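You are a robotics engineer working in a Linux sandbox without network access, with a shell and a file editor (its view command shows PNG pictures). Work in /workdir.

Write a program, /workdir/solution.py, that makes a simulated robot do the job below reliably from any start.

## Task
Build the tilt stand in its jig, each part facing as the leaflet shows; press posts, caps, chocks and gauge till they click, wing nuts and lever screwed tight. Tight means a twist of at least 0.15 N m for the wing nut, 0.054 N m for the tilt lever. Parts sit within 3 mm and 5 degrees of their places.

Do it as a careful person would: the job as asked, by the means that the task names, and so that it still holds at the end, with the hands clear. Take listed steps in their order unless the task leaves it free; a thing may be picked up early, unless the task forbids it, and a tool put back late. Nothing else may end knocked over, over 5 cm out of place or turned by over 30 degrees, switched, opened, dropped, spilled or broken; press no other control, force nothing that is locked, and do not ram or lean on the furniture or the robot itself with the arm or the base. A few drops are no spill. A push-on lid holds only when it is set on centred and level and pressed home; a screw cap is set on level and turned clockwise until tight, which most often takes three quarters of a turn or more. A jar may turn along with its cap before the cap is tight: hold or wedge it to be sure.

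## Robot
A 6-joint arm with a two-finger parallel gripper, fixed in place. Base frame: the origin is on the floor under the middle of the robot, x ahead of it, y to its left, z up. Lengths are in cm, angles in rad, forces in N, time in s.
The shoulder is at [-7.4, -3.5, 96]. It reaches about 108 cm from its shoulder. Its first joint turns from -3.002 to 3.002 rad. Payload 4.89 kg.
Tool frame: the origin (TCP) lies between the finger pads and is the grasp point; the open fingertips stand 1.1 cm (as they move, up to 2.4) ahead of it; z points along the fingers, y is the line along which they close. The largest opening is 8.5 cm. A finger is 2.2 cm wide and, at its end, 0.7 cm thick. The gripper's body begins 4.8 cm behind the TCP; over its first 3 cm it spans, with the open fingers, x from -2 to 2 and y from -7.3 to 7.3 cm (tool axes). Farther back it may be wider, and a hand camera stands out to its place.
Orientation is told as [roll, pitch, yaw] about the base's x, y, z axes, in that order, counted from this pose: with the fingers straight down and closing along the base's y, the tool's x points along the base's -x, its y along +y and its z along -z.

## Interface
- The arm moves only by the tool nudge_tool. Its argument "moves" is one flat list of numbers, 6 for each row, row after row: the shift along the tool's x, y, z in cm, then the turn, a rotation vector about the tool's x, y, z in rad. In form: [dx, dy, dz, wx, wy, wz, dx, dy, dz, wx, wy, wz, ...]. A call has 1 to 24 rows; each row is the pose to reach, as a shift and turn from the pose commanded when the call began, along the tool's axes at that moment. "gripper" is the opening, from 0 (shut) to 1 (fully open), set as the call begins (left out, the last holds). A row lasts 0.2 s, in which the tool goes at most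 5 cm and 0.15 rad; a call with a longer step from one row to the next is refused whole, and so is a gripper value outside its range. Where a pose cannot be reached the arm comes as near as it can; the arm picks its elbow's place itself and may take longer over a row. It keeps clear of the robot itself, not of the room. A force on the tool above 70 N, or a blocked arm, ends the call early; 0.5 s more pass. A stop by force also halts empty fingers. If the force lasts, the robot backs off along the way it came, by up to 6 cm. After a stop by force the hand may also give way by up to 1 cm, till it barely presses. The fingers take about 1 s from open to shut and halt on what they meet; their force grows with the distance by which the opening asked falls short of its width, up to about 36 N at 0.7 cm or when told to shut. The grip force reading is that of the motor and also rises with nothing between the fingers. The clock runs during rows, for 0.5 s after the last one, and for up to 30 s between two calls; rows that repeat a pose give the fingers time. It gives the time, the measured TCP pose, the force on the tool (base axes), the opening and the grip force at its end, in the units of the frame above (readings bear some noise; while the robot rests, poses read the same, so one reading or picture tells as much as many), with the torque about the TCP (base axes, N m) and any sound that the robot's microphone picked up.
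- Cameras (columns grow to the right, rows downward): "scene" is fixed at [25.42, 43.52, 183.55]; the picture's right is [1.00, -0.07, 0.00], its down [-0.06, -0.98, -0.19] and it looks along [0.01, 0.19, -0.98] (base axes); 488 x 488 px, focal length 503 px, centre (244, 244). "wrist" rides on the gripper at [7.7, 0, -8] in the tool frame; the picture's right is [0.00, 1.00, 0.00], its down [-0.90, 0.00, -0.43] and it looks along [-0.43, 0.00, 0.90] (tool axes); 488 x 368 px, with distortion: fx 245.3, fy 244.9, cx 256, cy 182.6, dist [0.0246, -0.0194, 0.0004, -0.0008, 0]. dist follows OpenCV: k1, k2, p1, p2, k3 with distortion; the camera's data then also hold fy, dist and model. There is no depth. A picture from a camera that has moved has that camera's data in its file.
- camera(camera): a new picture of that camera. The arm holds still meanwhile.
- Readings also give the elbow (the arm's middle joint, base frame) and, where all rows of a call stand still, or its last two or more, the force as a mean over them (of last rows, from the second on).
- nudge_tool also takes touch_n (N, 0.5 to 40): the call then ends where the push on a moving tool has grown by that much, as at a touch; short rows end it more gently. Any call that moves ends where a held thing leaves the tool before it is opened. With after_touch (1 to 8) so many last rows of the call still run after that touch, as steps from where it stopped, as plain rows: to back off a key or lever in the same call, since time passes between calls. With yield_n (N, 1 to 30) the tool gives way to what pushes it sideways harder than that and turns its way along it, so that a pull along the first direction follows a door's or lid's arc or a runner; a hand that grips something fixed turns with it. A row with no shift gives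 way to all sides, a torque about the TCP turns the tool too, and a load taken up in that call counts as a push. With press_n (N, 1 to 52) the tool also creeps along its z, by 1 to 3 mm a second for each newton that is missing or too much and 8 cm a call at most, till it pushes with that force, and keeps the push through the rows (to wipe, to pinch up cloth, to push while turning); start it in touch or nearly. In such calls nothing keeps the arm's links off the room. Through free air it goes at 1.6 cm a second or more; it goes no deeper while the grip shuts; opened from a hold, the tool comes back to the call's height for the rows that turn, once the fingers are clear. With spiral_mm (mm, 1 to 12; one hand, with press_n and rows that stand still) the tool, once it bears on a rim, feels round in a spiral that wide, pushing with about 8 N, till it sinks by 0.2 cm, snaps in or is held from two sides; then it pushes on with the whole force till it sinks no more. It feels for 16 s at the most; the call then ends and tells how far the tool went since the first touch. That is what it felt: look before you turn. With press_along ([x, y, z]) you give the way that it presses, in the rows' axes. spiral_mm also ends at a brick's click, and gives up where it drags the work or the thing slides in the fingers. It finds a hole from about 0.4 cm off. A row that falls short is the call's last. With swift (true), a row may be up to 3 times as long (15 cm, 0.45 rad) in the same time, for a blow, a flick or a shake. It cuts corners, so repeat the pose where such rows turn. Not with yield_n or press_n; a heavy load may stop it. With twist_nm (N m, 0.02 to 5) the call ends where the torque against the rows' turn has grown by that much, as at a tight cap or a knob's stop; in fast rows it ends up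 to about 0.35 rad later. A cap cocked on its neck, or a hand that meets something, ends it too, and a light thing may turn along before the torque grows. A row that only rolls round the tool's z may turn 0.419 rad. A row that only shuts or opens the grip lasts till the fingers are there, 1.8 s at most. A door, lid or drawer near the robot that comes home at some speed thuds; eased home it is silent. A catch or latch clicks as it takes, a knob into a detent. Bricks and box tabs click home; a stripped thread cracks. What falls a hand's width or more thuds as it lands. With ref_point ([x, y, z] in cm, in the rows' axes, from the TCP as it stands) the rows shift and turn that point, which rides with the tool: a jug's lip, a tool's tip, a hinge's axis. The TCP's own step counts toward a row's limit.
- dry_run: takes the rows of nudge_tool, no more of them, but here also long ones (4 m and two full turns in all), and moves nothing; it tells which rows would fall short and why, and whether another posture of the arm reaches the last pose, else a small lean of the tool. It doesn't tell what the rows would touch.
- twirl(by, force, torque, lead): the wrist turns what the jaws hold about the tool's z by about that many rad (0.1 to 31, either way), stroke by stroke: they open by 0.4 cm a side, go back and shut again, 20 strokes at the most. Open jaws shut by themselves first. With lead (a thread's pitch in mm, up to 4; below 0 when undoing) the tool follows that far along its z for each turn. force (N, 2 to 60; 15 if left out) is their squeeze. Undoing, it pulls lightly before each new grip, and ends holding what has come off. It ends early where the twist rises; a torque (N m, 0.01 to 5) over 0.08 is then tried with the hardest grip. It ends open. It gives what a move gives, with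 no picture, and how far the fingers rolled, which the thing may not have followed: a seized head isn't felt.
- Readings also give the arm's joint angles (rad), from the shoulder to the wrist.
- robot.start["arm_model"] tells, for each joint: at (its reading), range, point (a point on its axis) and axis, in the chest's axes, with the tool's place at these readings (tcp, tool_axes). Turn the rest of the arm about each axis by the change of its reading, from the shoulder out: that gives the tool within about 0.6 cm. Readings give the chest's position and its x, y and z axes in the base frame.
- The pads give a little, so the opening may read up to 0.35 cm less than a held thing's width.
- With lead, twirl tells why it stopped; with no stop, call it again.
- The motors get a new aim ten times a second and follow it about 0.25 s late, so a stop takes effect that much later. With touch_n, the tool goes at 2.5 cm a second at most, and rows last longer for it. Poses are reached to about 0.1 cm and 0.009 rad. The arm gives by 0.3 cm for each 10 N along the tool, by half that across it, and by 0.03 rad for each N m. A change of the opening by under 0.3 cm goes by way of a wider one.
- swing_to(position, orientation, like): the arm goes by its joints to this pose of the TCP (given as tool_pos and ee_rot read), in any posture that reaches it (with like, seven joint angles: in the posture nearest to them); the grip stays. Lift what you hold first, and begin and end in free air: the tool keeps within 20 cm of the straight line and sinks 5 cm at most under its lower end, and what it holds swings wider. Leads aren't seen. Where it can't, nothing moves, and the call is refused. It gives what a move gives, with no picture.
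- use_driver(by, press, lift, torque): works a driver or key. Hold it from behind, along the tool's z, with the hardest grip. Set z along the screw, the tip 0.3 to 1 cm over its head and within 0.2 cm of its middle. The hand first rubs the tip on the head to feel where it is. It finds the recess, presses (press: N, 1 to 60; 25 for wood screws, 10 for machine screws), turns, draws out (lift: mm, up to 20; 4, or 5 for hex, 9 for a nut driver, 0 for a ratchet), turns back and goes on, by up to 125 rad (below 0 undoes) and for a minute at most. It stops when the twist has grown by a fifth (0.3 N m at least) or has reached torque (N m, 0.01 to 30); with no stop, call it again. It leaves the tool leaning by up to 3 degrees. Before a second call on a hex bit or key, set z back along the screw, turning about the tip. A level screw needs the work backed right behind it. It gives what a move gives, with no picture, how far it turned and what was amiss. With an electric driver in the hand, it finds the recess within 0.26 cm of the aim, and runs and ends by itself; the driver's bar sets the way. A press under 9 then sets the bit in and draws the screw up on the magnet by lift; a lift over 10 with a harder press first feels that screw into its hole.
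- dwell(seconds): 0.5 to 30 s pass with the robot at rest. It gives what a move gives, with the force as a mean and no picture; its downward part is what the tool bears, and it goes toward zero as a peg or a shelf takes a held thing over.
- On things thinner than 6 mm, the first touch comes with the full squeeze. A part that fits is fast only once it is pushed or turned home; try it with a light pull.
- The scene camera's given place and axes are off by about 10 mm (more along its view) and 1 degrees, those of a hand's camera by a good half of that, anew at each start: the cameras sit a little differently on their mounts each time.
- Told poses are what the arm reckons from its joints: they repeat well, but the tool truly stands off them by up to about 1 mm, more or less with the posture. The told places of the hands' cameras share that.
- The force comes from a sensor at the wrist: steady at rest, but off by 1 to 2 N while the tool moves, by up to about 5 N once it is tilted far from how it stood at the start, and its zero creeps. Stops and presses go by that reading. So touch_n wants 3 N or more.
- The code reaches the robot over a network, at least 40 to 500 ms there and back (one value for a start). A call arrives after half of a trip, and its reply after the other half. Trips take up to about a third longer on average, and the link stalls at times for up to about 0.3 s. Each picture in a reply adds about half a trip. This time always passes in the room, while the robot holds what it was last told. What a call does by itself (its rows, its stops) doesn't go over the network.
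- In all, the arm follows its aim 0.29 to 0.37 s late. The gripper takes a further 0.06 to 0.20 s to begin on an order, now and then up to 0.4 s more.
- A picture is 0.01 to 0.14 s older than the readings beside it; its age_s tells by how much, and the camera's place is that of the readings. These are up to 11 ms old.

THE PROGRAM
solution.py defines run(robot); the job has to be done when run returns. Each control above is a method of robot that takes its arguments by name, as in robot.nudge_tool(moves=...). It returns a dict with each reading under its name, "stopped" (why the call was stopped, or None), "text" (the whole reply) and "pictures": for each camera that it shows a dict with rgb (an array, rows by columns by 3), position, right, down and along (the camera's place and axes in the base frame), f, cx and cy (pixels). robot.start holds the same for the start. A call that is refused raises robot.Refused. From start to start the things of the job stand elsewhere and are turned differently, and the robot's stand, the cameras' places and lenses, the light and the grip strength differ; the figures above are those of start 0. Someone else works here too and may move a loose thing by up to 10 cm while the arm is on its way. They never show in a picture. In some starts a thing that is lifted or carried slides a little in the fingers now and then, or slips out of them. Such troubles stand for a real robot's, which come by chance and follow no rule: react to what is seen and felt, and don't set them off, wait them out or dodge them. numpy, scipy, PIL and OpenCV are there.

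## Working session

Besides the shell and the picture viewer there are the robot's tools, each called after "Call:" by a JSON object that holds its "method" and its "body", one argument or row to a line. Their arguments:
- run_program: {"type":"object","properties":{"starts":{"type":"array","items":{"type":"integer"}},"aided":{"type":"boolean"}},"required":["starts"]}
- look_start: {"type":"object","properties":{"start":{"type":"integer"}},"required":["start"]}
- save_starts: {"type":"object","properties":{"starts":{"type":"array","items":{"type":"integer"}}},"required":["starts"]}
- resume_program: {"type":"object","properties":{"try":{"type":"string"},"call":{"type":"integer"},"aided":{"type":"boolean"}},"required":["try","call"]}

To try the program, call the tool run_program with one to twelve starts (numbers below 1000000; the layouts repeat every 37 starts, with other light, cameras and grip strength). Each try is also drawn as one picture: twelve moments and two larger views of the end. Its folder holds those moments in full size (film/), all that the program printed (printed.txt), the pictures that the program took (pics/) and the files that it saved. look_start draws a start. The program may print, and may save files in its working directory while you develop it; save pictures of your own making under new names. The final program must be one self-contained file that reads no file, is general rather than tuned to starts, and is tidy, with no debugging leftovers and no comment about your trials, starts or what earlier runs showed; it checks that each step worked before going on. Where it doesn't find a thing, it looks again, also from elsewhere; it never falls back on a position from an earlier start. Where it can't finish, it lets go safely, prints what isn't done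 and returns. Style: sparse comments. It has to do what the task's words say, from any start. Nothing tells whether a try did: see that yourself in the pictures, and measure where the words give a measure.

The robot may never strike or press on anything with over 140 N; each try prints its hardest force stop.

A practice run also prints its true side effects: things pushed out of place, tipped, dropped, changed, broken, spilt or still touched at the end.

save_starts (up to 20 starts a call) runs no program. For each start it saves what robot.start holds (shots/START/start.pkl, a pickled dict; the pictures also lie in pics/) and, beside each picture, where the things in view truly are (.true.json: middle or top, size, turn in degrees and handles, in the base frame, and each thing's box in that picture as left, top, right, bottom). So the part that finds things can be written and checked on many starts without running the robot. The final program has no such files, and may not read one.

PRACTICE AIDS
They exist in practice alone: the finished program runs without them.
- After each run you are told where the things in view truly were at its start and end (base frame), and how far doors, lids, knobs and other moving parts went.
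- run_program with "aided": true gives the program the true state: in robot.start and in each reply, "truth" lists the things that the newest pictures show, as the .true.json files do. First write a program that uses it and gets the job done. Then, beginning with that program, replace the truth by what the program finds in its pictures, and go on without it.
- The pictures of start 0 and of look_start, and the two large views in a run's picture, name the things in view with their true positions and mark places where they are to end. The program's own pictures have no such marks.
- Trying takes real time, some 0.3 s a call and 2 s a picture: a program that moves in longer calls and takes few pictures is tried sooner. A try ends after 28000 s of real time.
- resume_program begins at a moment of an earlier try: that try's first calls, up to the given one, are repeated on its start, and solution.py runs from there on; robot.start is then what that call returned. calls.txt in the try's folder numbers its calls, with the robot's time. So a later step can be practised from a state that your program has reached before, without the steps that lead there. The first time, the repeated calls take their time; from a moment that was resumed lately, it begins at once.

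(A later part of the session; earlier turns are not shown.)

Call:
{"method": "run_program", "body": {
  "starts": [0,10,15,16,33,34],
  "aided": true
}}

```text
start 0: the program ran to its end; ended at 71 s after 62 calls; force stops 0; side effects: none; picture: runs/011_start0/film.png
truly, at the start (base frame, cm): bearing upright middle [9.0, 56.0, 77.1], turned 94.0 degrees; thick washer middle [3.2, 61.5, 76.8], turned 0.0 degrees; bearing upright middle [-9.0, 75.6, 78.0], turned -127.0 degrees; thick washer middle [3.2, 67.7, 76.8], turned 0.0 degrees; tilt platform middle [50.3, 80.4, 78.0], turned 0.0 degrees; wing nut middle [16.6, 84.6, 76.7], turned -55.0 degrees; rest post middle [45.0, 62.5, 78.5], turned 0.0 degrees; wing nut middle [16.5, 56.1, 74.6], turned 4.0 degrees; rest post middle [50.0, 62.5, 78.5], turned 0.0 degrees; bearing cap middle [8.6, 72.4, 76.5], turned -124.0 degrees; wheel chock middle [-9.8, 81.1, 74.8], turned 106.0 degrees; bearing cap middle [-9.8, 67.3, 74.7], turned -165.0 degrees; wheel chock middle [5.3, 80.8, 76.6], turned -10.0 degrees; angle gauge middle [24.3, 56.5, 75.5], turned 172.0 degrees; tilt lever middle [66.4, 70.1, 74.9], turned 118.0 degrees
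truly, at the end (base frame, cm): bearing upright middle [9.0, 56.0, 77.1], turned 94.0 degrees; thick washer middle [3.2, 61.5, 76.8], turned 0.0 degrees; bearing upright middle [-9.0, 75.6, 78.0], turned -127.0 degrees; thick washer middle [3.2, 67.7, 76.8], turned 0.0 degrees; tilt platform middle [50.3, 80.4, 78.0], turned 0.0 degrees; wing nut middle [16.6, 84.6, 76.7], turned -55.0 degrees; rest post middle [45.0, 62.5, 78.5], turned 0.0 degrees; wing nut middle [16.5, 56.1, 74.6], turned 4.0 degrees; rest post middle [50.0, 62.5, 78.5], turned 0.0 degrees; bearing cap middle [8.6, 72.4, 76.5], turned -124.0 degrees; wheel chock middle [-9.8, 81.1, 74.8], turned 106.0 degrees; bearing cap middle [-9.8, 67.3, 74.7], turned -165.0 degrees; wheel chock middle [5.3, 80.8, 76.6], turned -10.0 degrees; angle gauge middle [24.3, 56.5, 75.5], turned 172.0 degrees; tilt lever middle [66.4, 70.1, 74.9], turned 118.0 degrees; stand base middle [29.0, 71.5, 77.3], turned 0.0 degrees
wall 12:54:54
done 12:56:22 87.54939866065979

start 10: the program ran to its end; ended at 53 s after 44 calls; force stops 0; side effects: none; picture: runs/011_start10/film.png
truly, at the start (base frame, cm): bearing upright middle [47.5, 42.4, 78.9], turned 17.0 degrees; thick washer middle [42.2, 51.8, 76.8], turned -45.0 degrees; bearing upright middle [52.1, 52.8, 78.9], turned 138.0 degrees; thick washer middle [46.6, 56.2, 76.8], turned -45.0 degrees; tilt platform middle [91.2, 26.9, 77.8], turned -126.0 degrees; wing nut middle [35.4, 52.7, 74.9], turned -37.0 degrees; rest post middle [72.5, 23.0, 78.5], turned -45.0 degrees; wing nut middle [61.6, 60.6, 76.7], turned -131.0 degrees; rest post middle [76.0, 19.4, 78.5], turned -45.0 degrees; bearing cap middle [55.4, 68.7,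 76.5], turned 15.0 degrees; wheel chock middle [54.3, 75.0, 76.6], turned 103.0 degrees; bearing cap middle [77.7, 49.1, 76.5], turned -126.0 degrees; wheel chock middle [35.1, 62.0, 74.8], turned -111.0 degrees; angle gauge middle [57.5, 34.3, 77.3], turned 59.0 degrees; tilt lever middle [77.4, 10.5, 77.4], turned -87.0 degrees
truly, at the end (base frame, cm): bearing upright middle [47.5, 42.4, 78.9], turned 17.0 degrees; thick washer middle [42.2, 51.8, 76.8], turned -45.0 degrees; bearing upright middle [52.1, 52.8, 78.9], turned 138.0 degrees; thick washer middle [46.6, 56.2, 76.8], turned -45.0 degrees; tilt platform middle [91.2, 26.9, 77.8], turned -126.0 degrees; wing nut middle [35.4, 52.7, 74.9], turned -37.0 degrees; rest post middle [72.5, 23.0, 78.5], turned -45.0 degrees; wing nut middle [61.6, 60.6, 76.7], turned -131.0 degrees; rest post middle [76.0, 19.4, 78.5], turned -45.0 degrees; bearing cap middle [55.4, 68.7, 76.5], turned 15.0 degrees; wheel chock middle [54.3, 75.0, 76.6], turned 103.0 degrees; wheel chock middle [35.1, 62.0, 74.8], turned -111.0 degrees; angle gauge middle [57.5, 34.3, 77.3], turned 59.0 degrees; tilt lever middle [77.4, 10.5, 77.4], turned -87.0 degrees; blue project board middle [69.3, 42.4, 75.8], turned -45.0 degrees; stand base middle [67.5, 40.7, 77.3], turned -45.0 degrees
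wall 12:54:27
done 12:55:34 67.62431454658508

start 15: the program ran to its end; ended at 52 s after 44 calls; force stops 0; side effects: none; picture: runs/011_start15/film.png
truly, at the start (base frame, cm): bearing upright middle [44.7, 60.1, 74.8], turned 127.0 degrees; thick washer middle [49.3, 44.8, 76.8], turned -45.0 degrees; bearing upright middle [60.2, 32.6, 78.9], turned 46.0 degrees; thick washer middle [53.7, 49.1, 76.8], turned -45.0 degrees; tilt platform middle [96.0, 24.8, 78.0], turned -45.0 degrees; wing nut middle [40.0, 51.1, 74.7], turned -134.0 degrees; rest post middle [79.5, 15.9, 78.5], turned -45.0 degrees; wing nut middle [64.8, 65.7, 76.7], turned 84.0 degrees; rest post middle [83.1, 12.4, 78.5], turned -45.0 degrees; bearing cap middle [62.0, 59.9, 76.5], turned 82.0 degrees; wheel chock middle [91.0, 39.7, 76.6], turned -131.0 degrees; bearing cap middle [72.8, 66.9, 74.7], turned -17.0 degrees; wheel chock middle [67.1, 49.6, 76.6], turned 161.0 degrees; angle gauge middle [81.9, 46.1, 77.3], turned 86.0 degrees; tilt lever middle [93.3, 7.8, 79.2], turned 141.0 degrees
truly, at the end (base frame, cm): bearing upright middle [44.7, 60.1, 74.8], turned 127.0 degrees; thick washer middle [49.3, 44.8, 76.8], turned -45.0 degrees; bearing upright middle [60.2, 32.6, 78.9], turned 46.0 degrees; thick washer middle [53.7, 49.1, 76.8], turned -45.0 degrees; tilt platform middle [96.0, 24.8, 78.0], turned -45.0 degrees; wing nut middle [40.0, 51.1, 74.7], turned -134.0 degrees; rest post middle [79.5, 15.9, 78.5], turned -45.0 degrees; wing nut middle [64.8, 65.7, 76.7], turned 84.0 degrees; rest post middle [83.1, 12.4, 78.5], turned -45.0 degrees; bearing cap middle [62.0, 59.9, 76.5], turned 82.0 degrees; wheel chock middle [91.0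, 39.7, 76.6], turned -131.0 degrees; bearing cap middle [72.8, 66.9, 74.7], turned -17.0 degrees; wheel chock middle [67.1, 49.6, 76.6], turned 161.0 degrees; angle gauge middle [81.9, 46.1, 77.3], turned 86.0 degrees; tilt lever middle [93.3, 7.8, 79.2], turned 141.0 degrees; blue project board middle [76.4, 35.4, 75.8], turned -45.0 degrees
wall 12:54:27
done 12:55:31 64.62922549247742

start 16: the program ran to its end; ended at 54 s after 50 calls; force stops 0; side effects: none; picture: runs/011_start16/film.png
truly, at the start (base frame, cm): bearing upright middle [36.4, 43.2, 78.0], turned 38.0 degrees; thick washer middle [45.7, 34.2, 76.8], turned -45.0 degrees; bearing upright middle [53.3, 45.5, 78.9], turned -139.0 degrees; thick washer middle [50.1, 38.5, 76.8], turned -45.0 degrees; tilt platform middle [92.5, 7.7, 77.8], turned 141.0 degrees; wing nut middle [74.0, 35.6, 76.7], turned 126.0 degrees; rest post middle [76.0, 5.3, 78.5], turned -45.0 degrees; wing nut middle [54.4, 57.1, 74.9], turned 86.0 degrees; rest post middle [79.5, 1.8, 78.5], turned -45.0 degrees; bearing cap middle [77.4, 38.4, 76.5], turned 72.0 degrees; wheel chock middle [62.9, 12.6, 76.6], turned -50.0 degrees; bearing cap middle [60.0, 39.2, 76.5], turned -121.0 degrees; wheel chock middle [58.8, 51.0, 76.6], turned -147.0 degrees; angle gauge middle [50.9, 24.7, 77.3], turned 177.0 degrees; tilt lever middle [85.1, 25.6, 79.2], turned -10.0 degrees; stand base middle [71.1, 23.0, 77.3], turned -45.0 degrees
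truly, at the end (base frame, cm): bearing upright middle [36.4, 43.2, 78.0], turned 38.0 degrees; thick washer middle [45.7, 34.2, 76.8], turned -45.0 degrees; bearing upright middle [53.3, 45.5, 78.9], turned -139.0 degrees; thick washer middle [50.1, 38.5, 76.8], turned -45.0 degrees; tilt platform middle [92.5, 7.7, 77.8], turned 141.0 degrees; wing nut middle [74.0, 35.6, 76.7], turned 126.0 degrees; rest post middle [76.0, 5.3, 78.5], turned -45.0 degrees; wing nut middle [54.4, 57.1, 74.9], turned 86.0 degrees; rest post middle [79.5, 1.8, 78.5], turned -45.0 degrees; bearing cap middle [77.4, 38.4, 76.5], turned 72.0 degrees; wheel chock middle [62.9, 12.6, 76.6], turned -50.0 degrees; bearing cap middle [60.0, 39.2, 76.5], turned -121.0 degrees; wheel chock middle [58.8, 51.0, 76.6], turned -147.0 degrees; angle gauge middle [50.9, 24.7, 77.3], turned 177.0 degrees; tilt lever middle [85.1, 25.6, 79.2], turned -10.0 degrees; stand base middle [71.1, 23.0, 77.3], turned -45.0 degrees
wall 12:54:27
done 12:55:36 69.60158205032349

start 33: the program ran to its end; ended at 60 s after 46 calls; force stops 0; side effects: none; picture: runs/011_start33/film.png
truly, at the start (base frame, cm): bearing upright middle [27.7, 47.8, 78.1], turned -126.0 degrees; thick washer middle [31.6, 34.2, 76.8], turned -45.0 degrees; bearing upright middle [46.7, 55.3, 78.9], turned 91.0 degrees; thick washer middle [36.0, 38.5, 76.8], turned -45.0 degrees; tilt platform middle [78.3, 14.2, 78.0], turned -45.0 degrees; wing nut middle [33.2, 28.9, 76.7], turned -7.0 degrees; rest post middle [61.9, 5.3, 78.5], turned -45.0 degrees; wing nut middle [36.1, 25.0, 76.7], turned -80.0 degrees; rest post middle [65.4, 1.8, 78.5], turned -45.0 degrees; bearing cap middle [45.0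, 31.4, 76.5], turned -77.0 degrees; wheel chock middle [58.8, 36.8, 76.6], turned 141.0 degrees; bearing cap middle [66.0, 29.8, 76.5], turned 15.0 degrees; wheel chock middle [39.0, 19.5, 74.8], turned -152.0 degrees; angle gauge middle [22.1, 41.9, 75.0], turned -94.0 degrees; tilt lever middle [55.9, 8.2, 79.2], turned -110.0 degrees; stand base middle [56.9, 23.0, 77.3], turned -45.0 degrees
truly, at the end (base frame, cm): bearing upright middle [27.7, 47.8, 78.1], turned -126.0 degrees; bearing upright middle [46.7, 55.3, 78.9], turned 91.0 degrees; thick washer middle [36.0, 38.5, 76.8], turned -45.0 degrees; tilt platform middle [78.3, 14.2, 78.0], turned -45.0 degrees; rest post middle [61.9, 5.3, 78.5], turned -45.0 degrees; rest post middle [65.4, 1.8, 78.5], turned -45.0 degrees; bearing cap middle [45.0, 31.4, 76.5], turned -77.0 degrees; wheel chock middle [58.8, 36.8, 76.6], turned 141.0 degrees; bearing cap middle [66.0, 29.8, 76.5], turned 15.0 degrees; wheel chock middle [39.0, 19.5, 74.8], turned -152.0 degrees; angle gauge middle [22.1, 41.9, 75.0], turned -94.0 degrees; tilt lever middle [55.9, 8.2, 79.2], turned -110.0 degrees; stand base middle [56.9, 23.0, 77.3], turned -45.0 degrees; blue project board middle [58.7, 24.7, 75.8], turned -45.0 degrees; tilt stand leaflet middle [85.8, 40.4, 87.3], turned -37.0 degrees
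wall 12:54:27
skip {"name": "wing nut", "centre": [33.2, 28.9, 76.7], "size": [3.2, 1.4, 1.9], "yaw": -7.0, "tilt": 0, "foot_top_z": [75.8, 77.7]} [33.2 28.9 76.7] -1.0551044034786732
skip {"name": "wheel chock", "centre": [39.0, 19.5, 74.8], "size": [1.6, 3.5, 1.7], "yaw": -152.0, "tilt": 90, "foot_top_z": [74.0, 75.6]} [39.  19.5 74.8] -1.337088135155635
done 12:55:36 69.15572428703308

start 34: the program ran to its end; ended at 57 s after 50 calls; force stops 0; side effects: none; picture: runs/011_start34/film.png
truly, at the start (base frame, cm): bearing upright middle [69.2, 39.2, 78.9], turned -153.0 degrees; thick washer middle [35.1, 37.7, 76.8], turned -45.0 degrees; bearing upright middle [46.4, 61.5, 78.9], turned 30.0 degrees; thick washer middle [39.5, 42.1, 76.8], turned -45.0 degrees; tilt platform middle [81.8, 17.7, 78.0], turned -45.0 degrees; wing nut middle [54.1, 18.2, 76.7], turned 123.0 degrees; rest post middle [65.4, 8.8, 78.5], turned -45.0 degrees; wing nut middle [39.5, 26.5, 75.1], turned -166.0 degrees; rest post middle [68.9, 5.3, 78.5], turned -45.0 degrees; bearing cap middle [24.9, 40.9, 74.7], turned 21.0 degrees; wheel chock middle [52.0, 45.3, 76.6], turned 56.0 degrees; bearing cap middle [33.1, 49.5, 74.7], turned 142.0 degrees; wheel chock middle [29.7, 38.3, 76.6], turned 90.0 degrees; angle gauge middle [38.0, 57.3, 75.5], turned 134.0 degrees; tilt lever middle [79.6, -5.5, 77.4], turned -67.0 degrees
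truly, at the end (base frame, cm): bearing upright middle [69.2, 39.2, 78.9], turned -153.0 degrees; thick washer middle [35.1, 37.7, 76.8], turned -45.0 degrees; bearing upright middle [46.4, 61.5, 78.9], turned 30.0 degrees; thick washer middle [39.5, 42.1, 76.8], turned -45.0 degrees; tilt platform middle [81.8, 17.7, 78.0], turned -45.0 degrees; rest post middle [65.4, 8.8, 78.5], turned -45.0 degrees; rest post middle [68.9, 5.3, 78.5], turned -45.0 degrees; bearing cap middle [24.9, 40.9, 74.7], turned 21.0 degrees; wheel chock middle [52.0, 45.3, 76.6], turned 56.0 degrees; bearing cap middle [33.1, 49.5, 74.7], turned 142.0 degrees; wheel chock middle [29.7, 38.3, 76.6], turned 90.0 degrees; angle gauge middle [38.0, 57.3, 75.5], turned 134.0 degrees; tilt lever middle [79.6, -5.5, 77.4], turned -67.0 degrees; stand base middle [60.5, 26.5, 77.3], turned -45.0 degrees; blue project board middle [62.2, 28.3, 75.8], turned -45.0 degrees; tilt stand leaflet middle [74.0, 58.0, 87.3], turned -42.0 degrees
wall 12:54:53
done 12:56:04 71.37758016586304
```

```bash
cd /workdir; tail -n 5 runs/01[1-6]*/printed.txt | cut -c1-250
```

```text
==> runs/011_start0/printed.txt <==
wall 12:54:54
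done 12:56:22 87.54939866065979

==> runs/011_start10/printed.txt <==
wall 12:54:27
done 12:55:34 67.62431454658508

==> runs/011_start15/printed.txt <==
wall 12:54:27
done 12:55:31 64.62922549247742

==> runs/011_start16/printed.txt <==
wall 12:54:27
done 12:55:36 69.60158205032349

==> runs/011_start33/printed.txt <==
wall 12:54:27
skip {"name": "wing nut", "centre": [33.2, 28.9, 76.7], "size": [3.2, 1.4, 1.9], "yaw": -7.0, "tilt": 0, "foot_top_z": [75.8, 77.7]} [33.2 28.9 76.7] -1.0551044034786732
skip {"name": "wheel chock", "centre": [39.0, 19.5, 74.8], "size": [1.6, 3.5, 1.7], "yaw": -152.0, "tilt": 90, "foot_top_z": [74.0, 75.6]} [39.  19.5 74.8] -1.337088135155635
done 12:55:36 69.15572428703308

==> runs/011_start34/printed.txt <==
wall 12:54:53
done 12:56:04 71.37758016586304
```

```bash
cd /workdir && ls -la . src tmp runs && cat build.sh && cat src/a_geom.py
```

```text
.:
total 64
drwxr-xr-x  9 agent agent  4096 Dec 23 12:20 .
drwxr-xr-x 22 root  root   4096 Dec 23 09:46 ..
drwxr-xr-x  2 agent agent  4096 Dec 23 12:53 __pycache__
-rwxr-xr-x  1 agent agent   200 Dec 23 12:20 build.sh
drwxr-xr-x  2 agent agent  4096 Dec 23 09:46 pics
drwxr-xr-x 16 agent agent  4096 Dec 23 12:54 runs
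drwxr-xr-x 42 agent agent  4096 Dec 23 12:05 shots
-rw-r--r--  1 agent agent 24130 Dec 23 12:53 solution.py
drwxr-xr-x  2 agent agent  4096 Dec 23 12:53 src
drwxr-xr-x  3 agent agent  4096 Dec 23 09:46 start0
drwxr-xr-x  2 agent agent  4096 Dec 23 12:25 tmp

runs:
total 64
drwxr-xr-x 16 agent agent 4096 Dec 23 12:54 .
drwxr-xr-x  9 agent agent 4096 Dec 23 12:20 ..
drwxr-xr-x  3 agent agent 4096 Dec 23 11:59 002_start1
drwxr-xr-x  4 agent agent 4096 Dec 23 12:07 004_start13
drwxr-xr-x  4 agent agent 4096 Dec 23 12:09 005_start13
drwxr-xr-x  4 agent agent 4096 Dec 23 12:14 006_start13
drwxr-xr-x  4 agent agent 4096 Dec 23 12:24 007_start13
drwxr-xr-x  4 agent agent 4096 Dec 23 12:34 008_start11
drwxr-xr-x  4 agent agent 4096 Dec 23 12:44 009_start11
drwxr-xr-x  4 agent agent 4096 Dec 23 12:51 010_start11
drwxr-xr-x  4 agent agent 4096 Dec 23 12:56 011_start0
drwxr-xr-x  4 agent agent 4096 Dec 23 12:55 011_start10
drwxr-xr-x  4 agent agent 4096 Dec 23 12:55 011_start15
drwxr-xr-x  4 agent agent 4096 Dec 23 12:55 011_start16
drwxr-xr-x  4 agent agent 4096 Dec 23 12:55 011_start33
drwxr-xr-x  4 agent agent 4096 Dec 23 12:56 011_start34

src:
total 68
drwxr-xr-x 2 agent agent 4096 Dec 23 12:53 .
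drwxr-xr-x 9 agent agent 4096 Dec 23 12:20 ..
-rw-r--r-- 1 agent agent 7067 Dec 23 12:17 a_geom.py
-rw-r--r-- 1 agent agent 2951 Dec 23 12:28 b_parts.py
-rw-r--r-- 1 agent agent 5420 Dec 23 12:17 c_view.py
-rw-r--r-- 1 agent agent 5101 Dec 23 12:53 d_arm.py
-rw-r--r-- 1 agent agent 1484 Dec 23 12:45 m1.txt
-rw-r--r-- 1 agent agent 1179 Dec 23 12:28 m_common.txt
-rw-r--r-- 1 agent agent  899 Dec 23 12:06 x1.py
-rw-r--r-- 1 agent agent 1484 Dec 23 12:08 x2.py
-rw-r--r-- 1 agent agent 1690 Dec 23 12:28 x_dev.py
-rw-r--r-- 1 agent agent 1974 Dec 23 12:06 xlib.py
-rw-r--r-- 1 agent agent 1901 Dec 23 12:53 y_data.py
-rw-r--r-- 1 agent agent 2663 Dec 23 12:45 y_exp.py

tmp:
total 17620
drwxr-xr-x 2 agent agent    4096 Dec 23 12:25 .
drwxr-xr-x 9 agent agent    4096 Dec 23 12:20 ..
-rw-r--r-- 1 agent agent 1342519 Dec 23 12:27 a.png
-rw-r--r-- 1 agent agent 1389595 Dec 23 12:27 b.png
-rw-r--r-- 1 agent agent    1117 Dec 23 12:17 dev.py
-rw-r--r-- 1 agent agent     825 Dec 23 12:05 lay.py
-rw-r--r-- 1 agent agent 3334726 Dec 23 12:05 m0.png
-rw-r--r-- 1 agent agent 3468829 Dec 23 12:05 m1.png
-rw-r--r-- 1 agent agent 3249809 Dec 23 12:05 m2.png
-rw-r--r-- 1 agent agent 3264499 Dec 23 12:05 m3.png
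-rw-r--r-- 1 agent agent     684 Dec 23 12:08 mont.py
-rw-r--r-- 1 agent agent    1895 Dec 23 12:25 par.pkl
-rw-r--r-- 1 agent agent    6057 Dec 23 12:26 shapes0.py
-rw-r--r-- 1 agent agent    1514 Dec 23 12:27 t.py
-rw-r--r-- 1 agent agent 1945113 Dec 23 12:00 z.png
#!/bin/bash
cd /workdir; if [ "$1" = final ]; then cat src/[a-w]_*.py > solution.py; else cat src/[a-w]_*.py src/x_dev.py ${1:-src/y_exp.py} > solution.py; fi; python3 -m py_compile solution.py; date
"""Builds the tilt stand: finds the parts with the cameras, sets them upright and fits them in the leaflet's order.

Lengths are in cm. Poses are 4 x 4 matrices. The jig frame lies on the board under the middle of the
stand's base, x to the right and y towards the leaflet.
"""
import itertools

import cv2
import numpy as np
from scipy import ndimage
from scipy.spatial import ConvexHull
from scipy.spatial.transform import Rotation

PI = np.pi
EX, EY, EZ = np.eye(3)
DOWN = np.diag([-1.0, 1.0, -1.0])


# ---------------------------------------------------------------- geometry

def rot(v):
    return cv2.Rodrigues(np.asarray(v, float))[0]


def rotvec(R):
    return Rotation.from_matrix(R[:3, :3]).as_rotvec()


def rz(a):
    return rot([0, 0, a])


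def pose(p=(0, 0, 0), R=None):
    T = np.eye(4)
    T[:3, 3] = p
    if R is not None:
        T[:3, :3] = R
    return T


def inv(T):
    return pose(-T[:3, :3].T @ T[:3, 3], T[:3, :3].T)


def apply(T, p):
    return np.asarray(p, float) @ T[:3, :3].T + T[:3, 3]


def shifted(T, d):
    return pose(T[:3, 3] + d, T[:3, :3])


def twist(x):
    return pose(x[:3], rot(x[3:6]))


def untwist(T):
    return np.r_[T[:3, 3], rotvec(T)]


def norm(v):
    return float(np.linalg.norm(v))


def unit(v):
    v = np.asarray(v, float)
    return v / (np.linalg.norm(v, axis=-1, keepdims=True) + 1e-12)


def wrap(a):
    return (a + PI) % (2 * PI) - PI


def yaw_of(T):
    return float(np.arctan2(T[1, 0] - T[0, 1], T[0, 0] + T[1, 1]))


def tilt_of(T):
    return float(np.arccos(np.clip(T[2, 2], -1, 1)))


def turn_to(a, b):
    """The smallest rotation that takes direction a to b."""
    axis = np.cross(a, b)
    return rot(unit(axis) * np.arctan2(norm(axis), np.dot(a, b)))


def level(T):
    return pose(T[:3, 3], turn_to(T[:3, 2], EZ) @ T[:3, :3])


# ---------------------------------------------------------------- shapes

class Solid:
    """A convex piece of a shape."""

    def __init__(self, corners, tag='', outline_only=False):
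        corners = np.asarray(corners, float)
        hull = ConvexHull(corners)
        keep = np.unique(np.round(hull.equations, 5) + 0.0, axis=0, return_index=True)[1]
        self.planes = hull.equations[keep]
        self.corners = corners[hull.vertices]
        self.tag = tag
        self.edges = []
        on = np.abs(self.corners @ self.planes[:, :3].T + self.planes[:, 3]) < 1e-4
        shared = on.T.astype(int) @ on.astype(int)
        for i, j in zip(*np.nonzero(np.triu(shared, 1) >= 2)):
            a, b = self.corners[on[:, i] & on[:, j]][:2]
            n, m = self.planes[i, :3], self.planes[j, :3]
            self.edges.append((a, b, n, m, outline_only or n @ m > 0.93))

    def depth(self, points):
        """Signed distance to the surface, negative inside; a little short near corners."""
        return (points @ self.planes[:, :3].T + self.planes[:, 3]).max(-1)


def box(x, y, z, tag=''):
    spans = [(-s, s) if np.isscalar(s) else s for s in (x, y, z)]
    return Solid(list(itertools.product(*spans)), tag)


def prism(profile, axis, span, tag='', **kw):
    return Solid([np.insert(np.array(p, float), axis, s) for p in profile for s in span], tag, **kw)


def lathe(profile, at=(0, 0), axis=2, tag='', sides=20, **kw):
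    """A convex body of revolution from (radius, height) pairs."""
    turn = np.arange(sides) * 2 * PI / sides
    return Solid([np.insert([at[0] + r * np.cos(a), at[1] + r * np.sin(a)], axis, h)
                  for r, h in profile for a in turn], tag, **kw)


def rod(r, span, at=(0, 0), axis=2, tag=''):
    return lathe([(r, span[0]), (r, span[1])], at, axis, tag)


def loop(points, normal, tag='mark'):
    """Edges drawn on a face: the rim of a hole, a slot or a display."""
    points, normal = np.asarray(points, float), np.asarray(normal, float)
    return [(a, b, normal, normal, False, tag) for a, b in zip(points, np.roll(points, -1, 0))]


def ring(r, at, z, up=1, tag='mark'):
    turn = np.arange(16) * PI / 8
    return loop(np.c_[at[0] + r * np.cos(turn), at[1] + r * np.sin(turn), np.full(16, z)], up * EZ, tag)


class Shape:
    """Convex pieces, with points along their edges for matching against pictures."""

    def __init__(self, solids, marks=(), step=0.2):
        self.solids = solids
        self.corners = np.vstack([s.corners for s in solids])
        self.lo, self.hi = self.corners.min(0), self.corners.max(0)
        self.centre = (self.lo + self.hi) / 2
        self.radius = np.linalg.norm(self.corners - self.centre, axis=1).max()
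        self.planes = np.vstack([s.planes for s in solids])
        self.starts = np.cumsum([0] + [len(s.planes) for s in solids])[:-1]
        edges = [e + (s.tag,) for s in solids for e in s.edges] + list(marks)
        rows, tags = [], []
        for a, b, n, m, smooth, tag in edges:
            length = norm(b - a)
            count = max(1, round(length / step))
            for t in (np.arange(count) + 0.5) / count:
                rows.append(np.r_[a + (b - a) * t, (b - a) / length, n, m, smooth, min(1.0, length / count / step)])
                tags.append(tag)
        rows, tags = np.array(rows), np.array(tags)
        point, n, m = rows[:, :3], rows[:, 6:9], rows[:, 9:12]
        # where two pieces meet flush there is no edge
        flush = np.zeros(len(rows), bool)
        for a, b in ((n, m), (m, n)):
            out = unit(a - b * (a * b).sum(1, keepdims=True))
            flush |= (self.depth(point + 0.02 * out - 0.004 * b) < 0) & (self.depth(point + 0.02 * out + 0.004 * b) > 0)
        flush &= (n * m).sum(1) < 0.999
        keep = ~flush & (self.depth(point) > -0.005)
        rows, self.tags = rows[keep], tags[keep]
        self.point, self.tangent, self.n, self.m = rows[:, :3], rows[:, 3:6], rows[:, 6:9], rows[:, 9:12]
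        self.smooth, self.weight = rows[:, 12] > 0, rows[:, 13]

    def depth(self, points):
        d = points @ self.planes[:, :3].T + self.planes[:, 3]
        return np.maximum.reduceat(d, self.starts, axis=-1).min(-1)

    def entry(self, eye, points, shrink=0.0):
        """The fraction of the way from eye to each point at which the shape is hit; inf for a miss."""
        at_eye = (self.planes[:, :3] @ eye + self.planes[:, 3] + shrink).astype(np.float32)
        slope = (points - eye).astype(np.float32) @ self.planes[:, :3].T.astype(np.float32)
        slope[np.abs(slope) < 1e-7] = 1e-7
        t = -at_eye / slope
        enter = np.maximum.reduceat(np.where(slope < 0, t, 0), self.starts, axis=1)
        leave = np.minimum.reduceat(np.where(slope > 0, t, np.inf), self.starts, axis=1)
        return np.where(enter < leave, enter, np.inf).min(1)

    def visible(self, eye):
        """Indices of the edge points seen from eye, and which of them lie on the outline."""
        to_eye = eye - self.point
        a, b = (to_eye * self.n).sum(1) > 0, (to_eye * self.m).sum(1) > 0
        idx = np.nonzero(np.where(self.smooth, a != b, a | b))[0]
        hit = self.entry(eye, self.point[idx], 0.012)
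        return idx[hit > 1], ((a != b)[idx] & np.isinf(hit))[hit > 1]
```

```bash
cd /workdir && cat src/b_parts.py src/c_view.py
```

```text
# ---------------------------------------------------------------- the kit

SIDES = (-1, 1)
TABLE, BASE_TOP, FOOT_TOP, FORK_TOP, AXLE, DECK = -1.8, 0.8, 1.5, 6.4, 5.8, 6.6
BEARING_X, STUD_Y, PIN_Y = 8.85, 5.2, -2.3


def rounded_block(x, y, h, bevel):
    return Solid([(sx * (x - i), sy * (y - i), z) for sx in SIDES for sy in SIDES
                  for i, z in ((0, 0), (0, h - bevel), (bevel, h))])


def rectangle(x, y, z):
    return [(-x, -y, z), (x, -y, z), (x, y, z), (-x, y, z)]


JIG = Shape(
    [box(34, (-13.5, 18.5), (TABLE, 0), 'board'), box(10.7, 7.5, (0, BASE_TOP), 'base')]
    + [box(11.6, (s * 7.6, s * 8.4), (0, 0.78), 'rim') for s in SIDES]
    + [box((s * 10.8, s * 11.6), 7.6, (0, 0.78), 'rim') for s in SIDES]
    + [rod(0.29, (BASE_TOP, top), (s * x, y), tag='pin') for s in SIDES
       for x, y, top in ((BEARING_X, STUD_Y, 2.95), (BEARING_X, PIN_Y, 1.8), (4.53, -5.2, 1.77))], step=0.3)

SHAPES = {
    'upright': Shape(
        [box(0.9, (-3.2, 6.4), (0, 0.73), 'foot'), box(0.7, 1.4, (0.73, 4.58))]
        + [box(0.7, (s * 0.44, s * 1.4), (4.58, 5.6)) for s in SIDES]
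        + [lathe([(0.23, 5.6), (0.23, 6.0), (0.13, 6.2)], (0, s), sides=12, outline_only=True) for s in SIDES],
        [e for y in (PIN_Y, STUD_Y) for e in ring(0.33, (0, y), 0.73) + ring(0.33, (0, y), 0, -1)], 0.15),
    'washer': Shape([rod(0.9, (0, 0.3))], ring(0.32, (0, 0), 0.3) + ring(0.32, (0, 0), 0, -1), 0.1),
    'nut': Shape(
        [rod(0.7, (0, 1.0))]
        + [prism([(s * x, z) for x, z in ((0.6, 0.2), (1.6, 0.9), (1.6, 1.6), (1.3, 1.9), (0.9, 1.9), (0.55, 1.0))],
                 1, (-0.2, 0.2)) for s in SIDES],
        ring(0.32, (0, 0), 1.0) + ring(0.32, (0, 0), 0, -1), 0.1),
    'post': Shape([rod(0.645, (0, 5.38))], step=0.15),
    'platform': Shape(
        [box(6.78, (-8.39, 5.19), (0.41, 0.8), 'plate'), box(2.2, (4.62, 5.19), (0.8, 2.25), 'handle'),
         box(1.3, (-7.51, -6.89), (0.8, 1.48), 'rib'), rod(0.4, (-9.8, 10.0), axis=0, tag='axle'),
         box((10.0, 11.4), 0.7, (-0.7, 0.67), 'hub'), rod(0.26, (0.67, 1.73), (10.7, 0), tag='hub')]
        + [box((s * 4.99, s * 5.59), (-3.26, -0.74), (0.8, 1.45), 'rib') for s in SIDES]
        + [rod(0.68, (s * 7.44, s * 8.03), axis=0, tag='axle') for s in SIDES], step=0.25),
    'cap': Shape([box(0.685, 1.78, (0, 1.36))], step=0.1),
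    'chock': Shape(
        [box(0.8, 0.3, (0, 0.9))]
        + [prism([(s * 1.75, 0), (s * 0.3, 0), (s * 0.3, 0.9), (s * 1.75, 1.7)], 0, (-0.8, 0.8)) for s in SIDES],
        loop(rectangle(0.38, 1.32, 0), -EZ), 0.1),
    'gauge': Shape([box(1.87, 0.97, (0, 2.96))], step=0.12),
    'lever': Shape(
        [rod(0.65, (0, 1.1)), rod(0.4, (1.1, 4.88)),
         lathe([(1.08, 4.88), (1.11, 5.1), (1.1, 6.36), (0.66, 6.78)], tag='knob', outline_only=True)], step=0.12),
}


def reach_of_tips(opening):
    """How far the fingertips stand ahead of the TCP."""
    return np.sqrt(5.715 ** 2 - (opening / 2 - 0.55) ** 2) - 3.245


# ---------------------------------------------------------------- pictures

class View:
    """One picture and the pose of its camera."""

    def __init__(self, pic, mount=None, opening=None):
        self.rgb = np.ascontiguousarray(pic['rgb'])
        self.img = self.rgb.astype(np.float32)
        self.h, self.w = self.rgb.shape[:2]
        axes = np.c_[pic['right'], pic['down'], pic['along']]
        u, _, vt = np.linalg.svd(axes)
        self.told = pose(pic['position'], u @ vt)
        self.f = np.array([pic['f'], pic.get('fy', pic['f'])])
        self.c = np.array([pic['cx'], pic['cy']]) - 0.5
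        self.dist = np.array(pic.get('dist', np.zeros(5)), float)
        self.mount = np.eye(4) if mount is None else mount
        self.opening = opening
        self.free = np.ones((self.h, self.w), bool)

    @property
    def T(self):
        return self.told @ self.mount

    def project(self, points):
        """Pixels of points given in the camera's frame."""
        z = np.maximum(points[..., 2], 0.3)
        x, y = points[..., 0] / z, points[..., 1] / z
        k1, k2, p1, p2, k3 = self.dist
        r = np.minimum(x * x + y * y, 2.0)
        return np.stack([x * k + 2 * p1 * x * y + p2 * (r + 2 * x * x),
                         y * k + 2 * p2 * x * y + p1 * (r + 2 * y * y)], -1) * self.f + self.c

    def pixel(self, points):
        return self.project(apply(inv(self.T), points))

    def rays(self, uv):
        K = np.array([[self.f[0], 0, self.c[0]], [0, self.f[1], self.c[1]], [0, 0, 1]])
        xy = cv2.undistortPoints(np.asarray(uv, float).reshape(-1, 1, 2), K, self.dist).reshape(-1, 2)
        return unit(np.c_[xy, np.ones(len(xy))]) @ self.T[:3, :3].T

    def on_plane(self, uv, z):
        eye, d = self.T[:3, 3], self.rays(uv)
        return eye + d * ((z - eye[2]) / np.minimum(d[:, 2], -1e-3))[:, None]

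    def sees(self, uv, margin=3):
        u, v = np.round(uv[..., 0]).astype(int), np.round(uv[..., 1]).astype(int)
        inside = (u >= margin) & (u < self.w - margin) & (v >= margin) & (v < self.h - margin)
        return inside & self.free[v.clip(0, self.h - 1), u.clip(0, self.w - 1)]


def sample(img, uv, border=cv2.BORDER_REPLICATE):
    uv = np.asarray(uv, np.float32)
    flat = uv.reshape(-1, 2)
    padded = np.resize(flat, (-(-len(flat) // 256), 256, 2))
    out = cv2.remap(img, padded, None, cv2.INTER_LINEAR, borderMode=border)
    return out.reshape((-1,) + img.shape[2:])[:len(flat)].reshape(uv.shape[:-1] + img.shape[2:])


def triangulate(eyes, dirs):
    across = np.eye(3) - dirs[:, :, None] * dirs[:, None, :]
    return np.linalg.solve(across.sum(0) + 1e-9 * np.eye(3), np.einsum('nij,nj->i', across, eyes))


class Edges:
    """The edges of a shape at pose T as one view should show them, and the picture's edges near them."""

    def __init__(self, view, shape, T, reach, others=(), tags=None):
        C = inv(view.T) @ T
        idx, outline = shape.visible(inv(C)[:3, 3])
        p = apply(C, shape.point[idx])
        uv = view.project(p)
        along = view.project(p + 0.01 * shape.tangent[idx] @ C[:3, :3].T) - uv
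        stretch = np.linalg.norm(along, axis=1) * p[:, 2] / (0.01 * view.f[0])
        ok = view.sees(uv) & (p[:, 2] > 2) & (stretch > 0.25)
        if tags is not None:
            ok &= np.isin(shape.tags[idx], tags)
        for other, To in others:
            if ok.any():
                O = inv(To) @ view.T
                ok[ok] = other.entry(O[:3, 3], apply(O, p[ok]), 0.01) > 1
        self.idx, self.p, self.uv, self.outline, self.C = idx[ok], p[ok], uv[ok], outline[ok], C
        self.weight = shape.weight[self.idx] * np.minimum(stretch[ok], 1)
        along = unit(along[ok])
        self.normal = np.c_[along[:, 1], -along[:, 0]]
        x, y, z = self.p.T
        a, b = (self.normal * view.f).T
        self.grad = np.c_[a / z, b / z, -(a * x + b * y) / z ** 2]
        self.offset = self.strength = np.zeros(0)
        if reach and len(self.idx):
            self.search(view, along, reach)

    def search(self, view, along, reach):
        s = np.arange(-reach - 1.5, reach + 1.6, 0.5)
        line = self.uv[:, None] + self.normal[:, None] * s[:, None]
        colour = sum(sample(view.img, line + k * along[:, None]) for k in (-1, 0, 1)) / 3
        step = np.linalg.norm(colour[:, 3:] - colour[:, :-3], axis=2)
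        mid = (s[3:] + s[:-3])[1:-1] / 2
        before, here, after = step[:, :-2], step[:, 1:-1], step[:, 2:]
        peak = (here >= before) & (here > after)
        best = np.argmax(peak * np.sqrt(here) * np.exp(-0.5 * (mid / (0.6 * reach)) ** 2), axis=1)
        row = np.arange(len(best))
        a, b, c = before[row, best], here[row, best], after[row, best]
        self.offset = mid[best] + np.clip(0.25 * (c - a) / np.maximum(2 * b - a - c, 1e-3), -0.25, 0.25)
        floor = 3 + 0.04 * colour.mean((1, 2))
        self.strength = peak[row, best] * b ** 2 / (b ** 2 + (2 * floor) ** 2)

    def pull(self, scale):
        return self.weight * self.strength / (1 + (self.offset / scale) ** 2) ** 2

    def by_object(self, centre):
        """How the edges move with a twist of the object about a point of its own frame."""
        g = self.grad @ self.C[:3, :3]
        return np.c_[g, np.cross(apply(inv(self.C), self.p) - centre, g)]

    def by_camera(self):
        return -np.c_[self.grad, np.cross(self.p, self.grad)]
```

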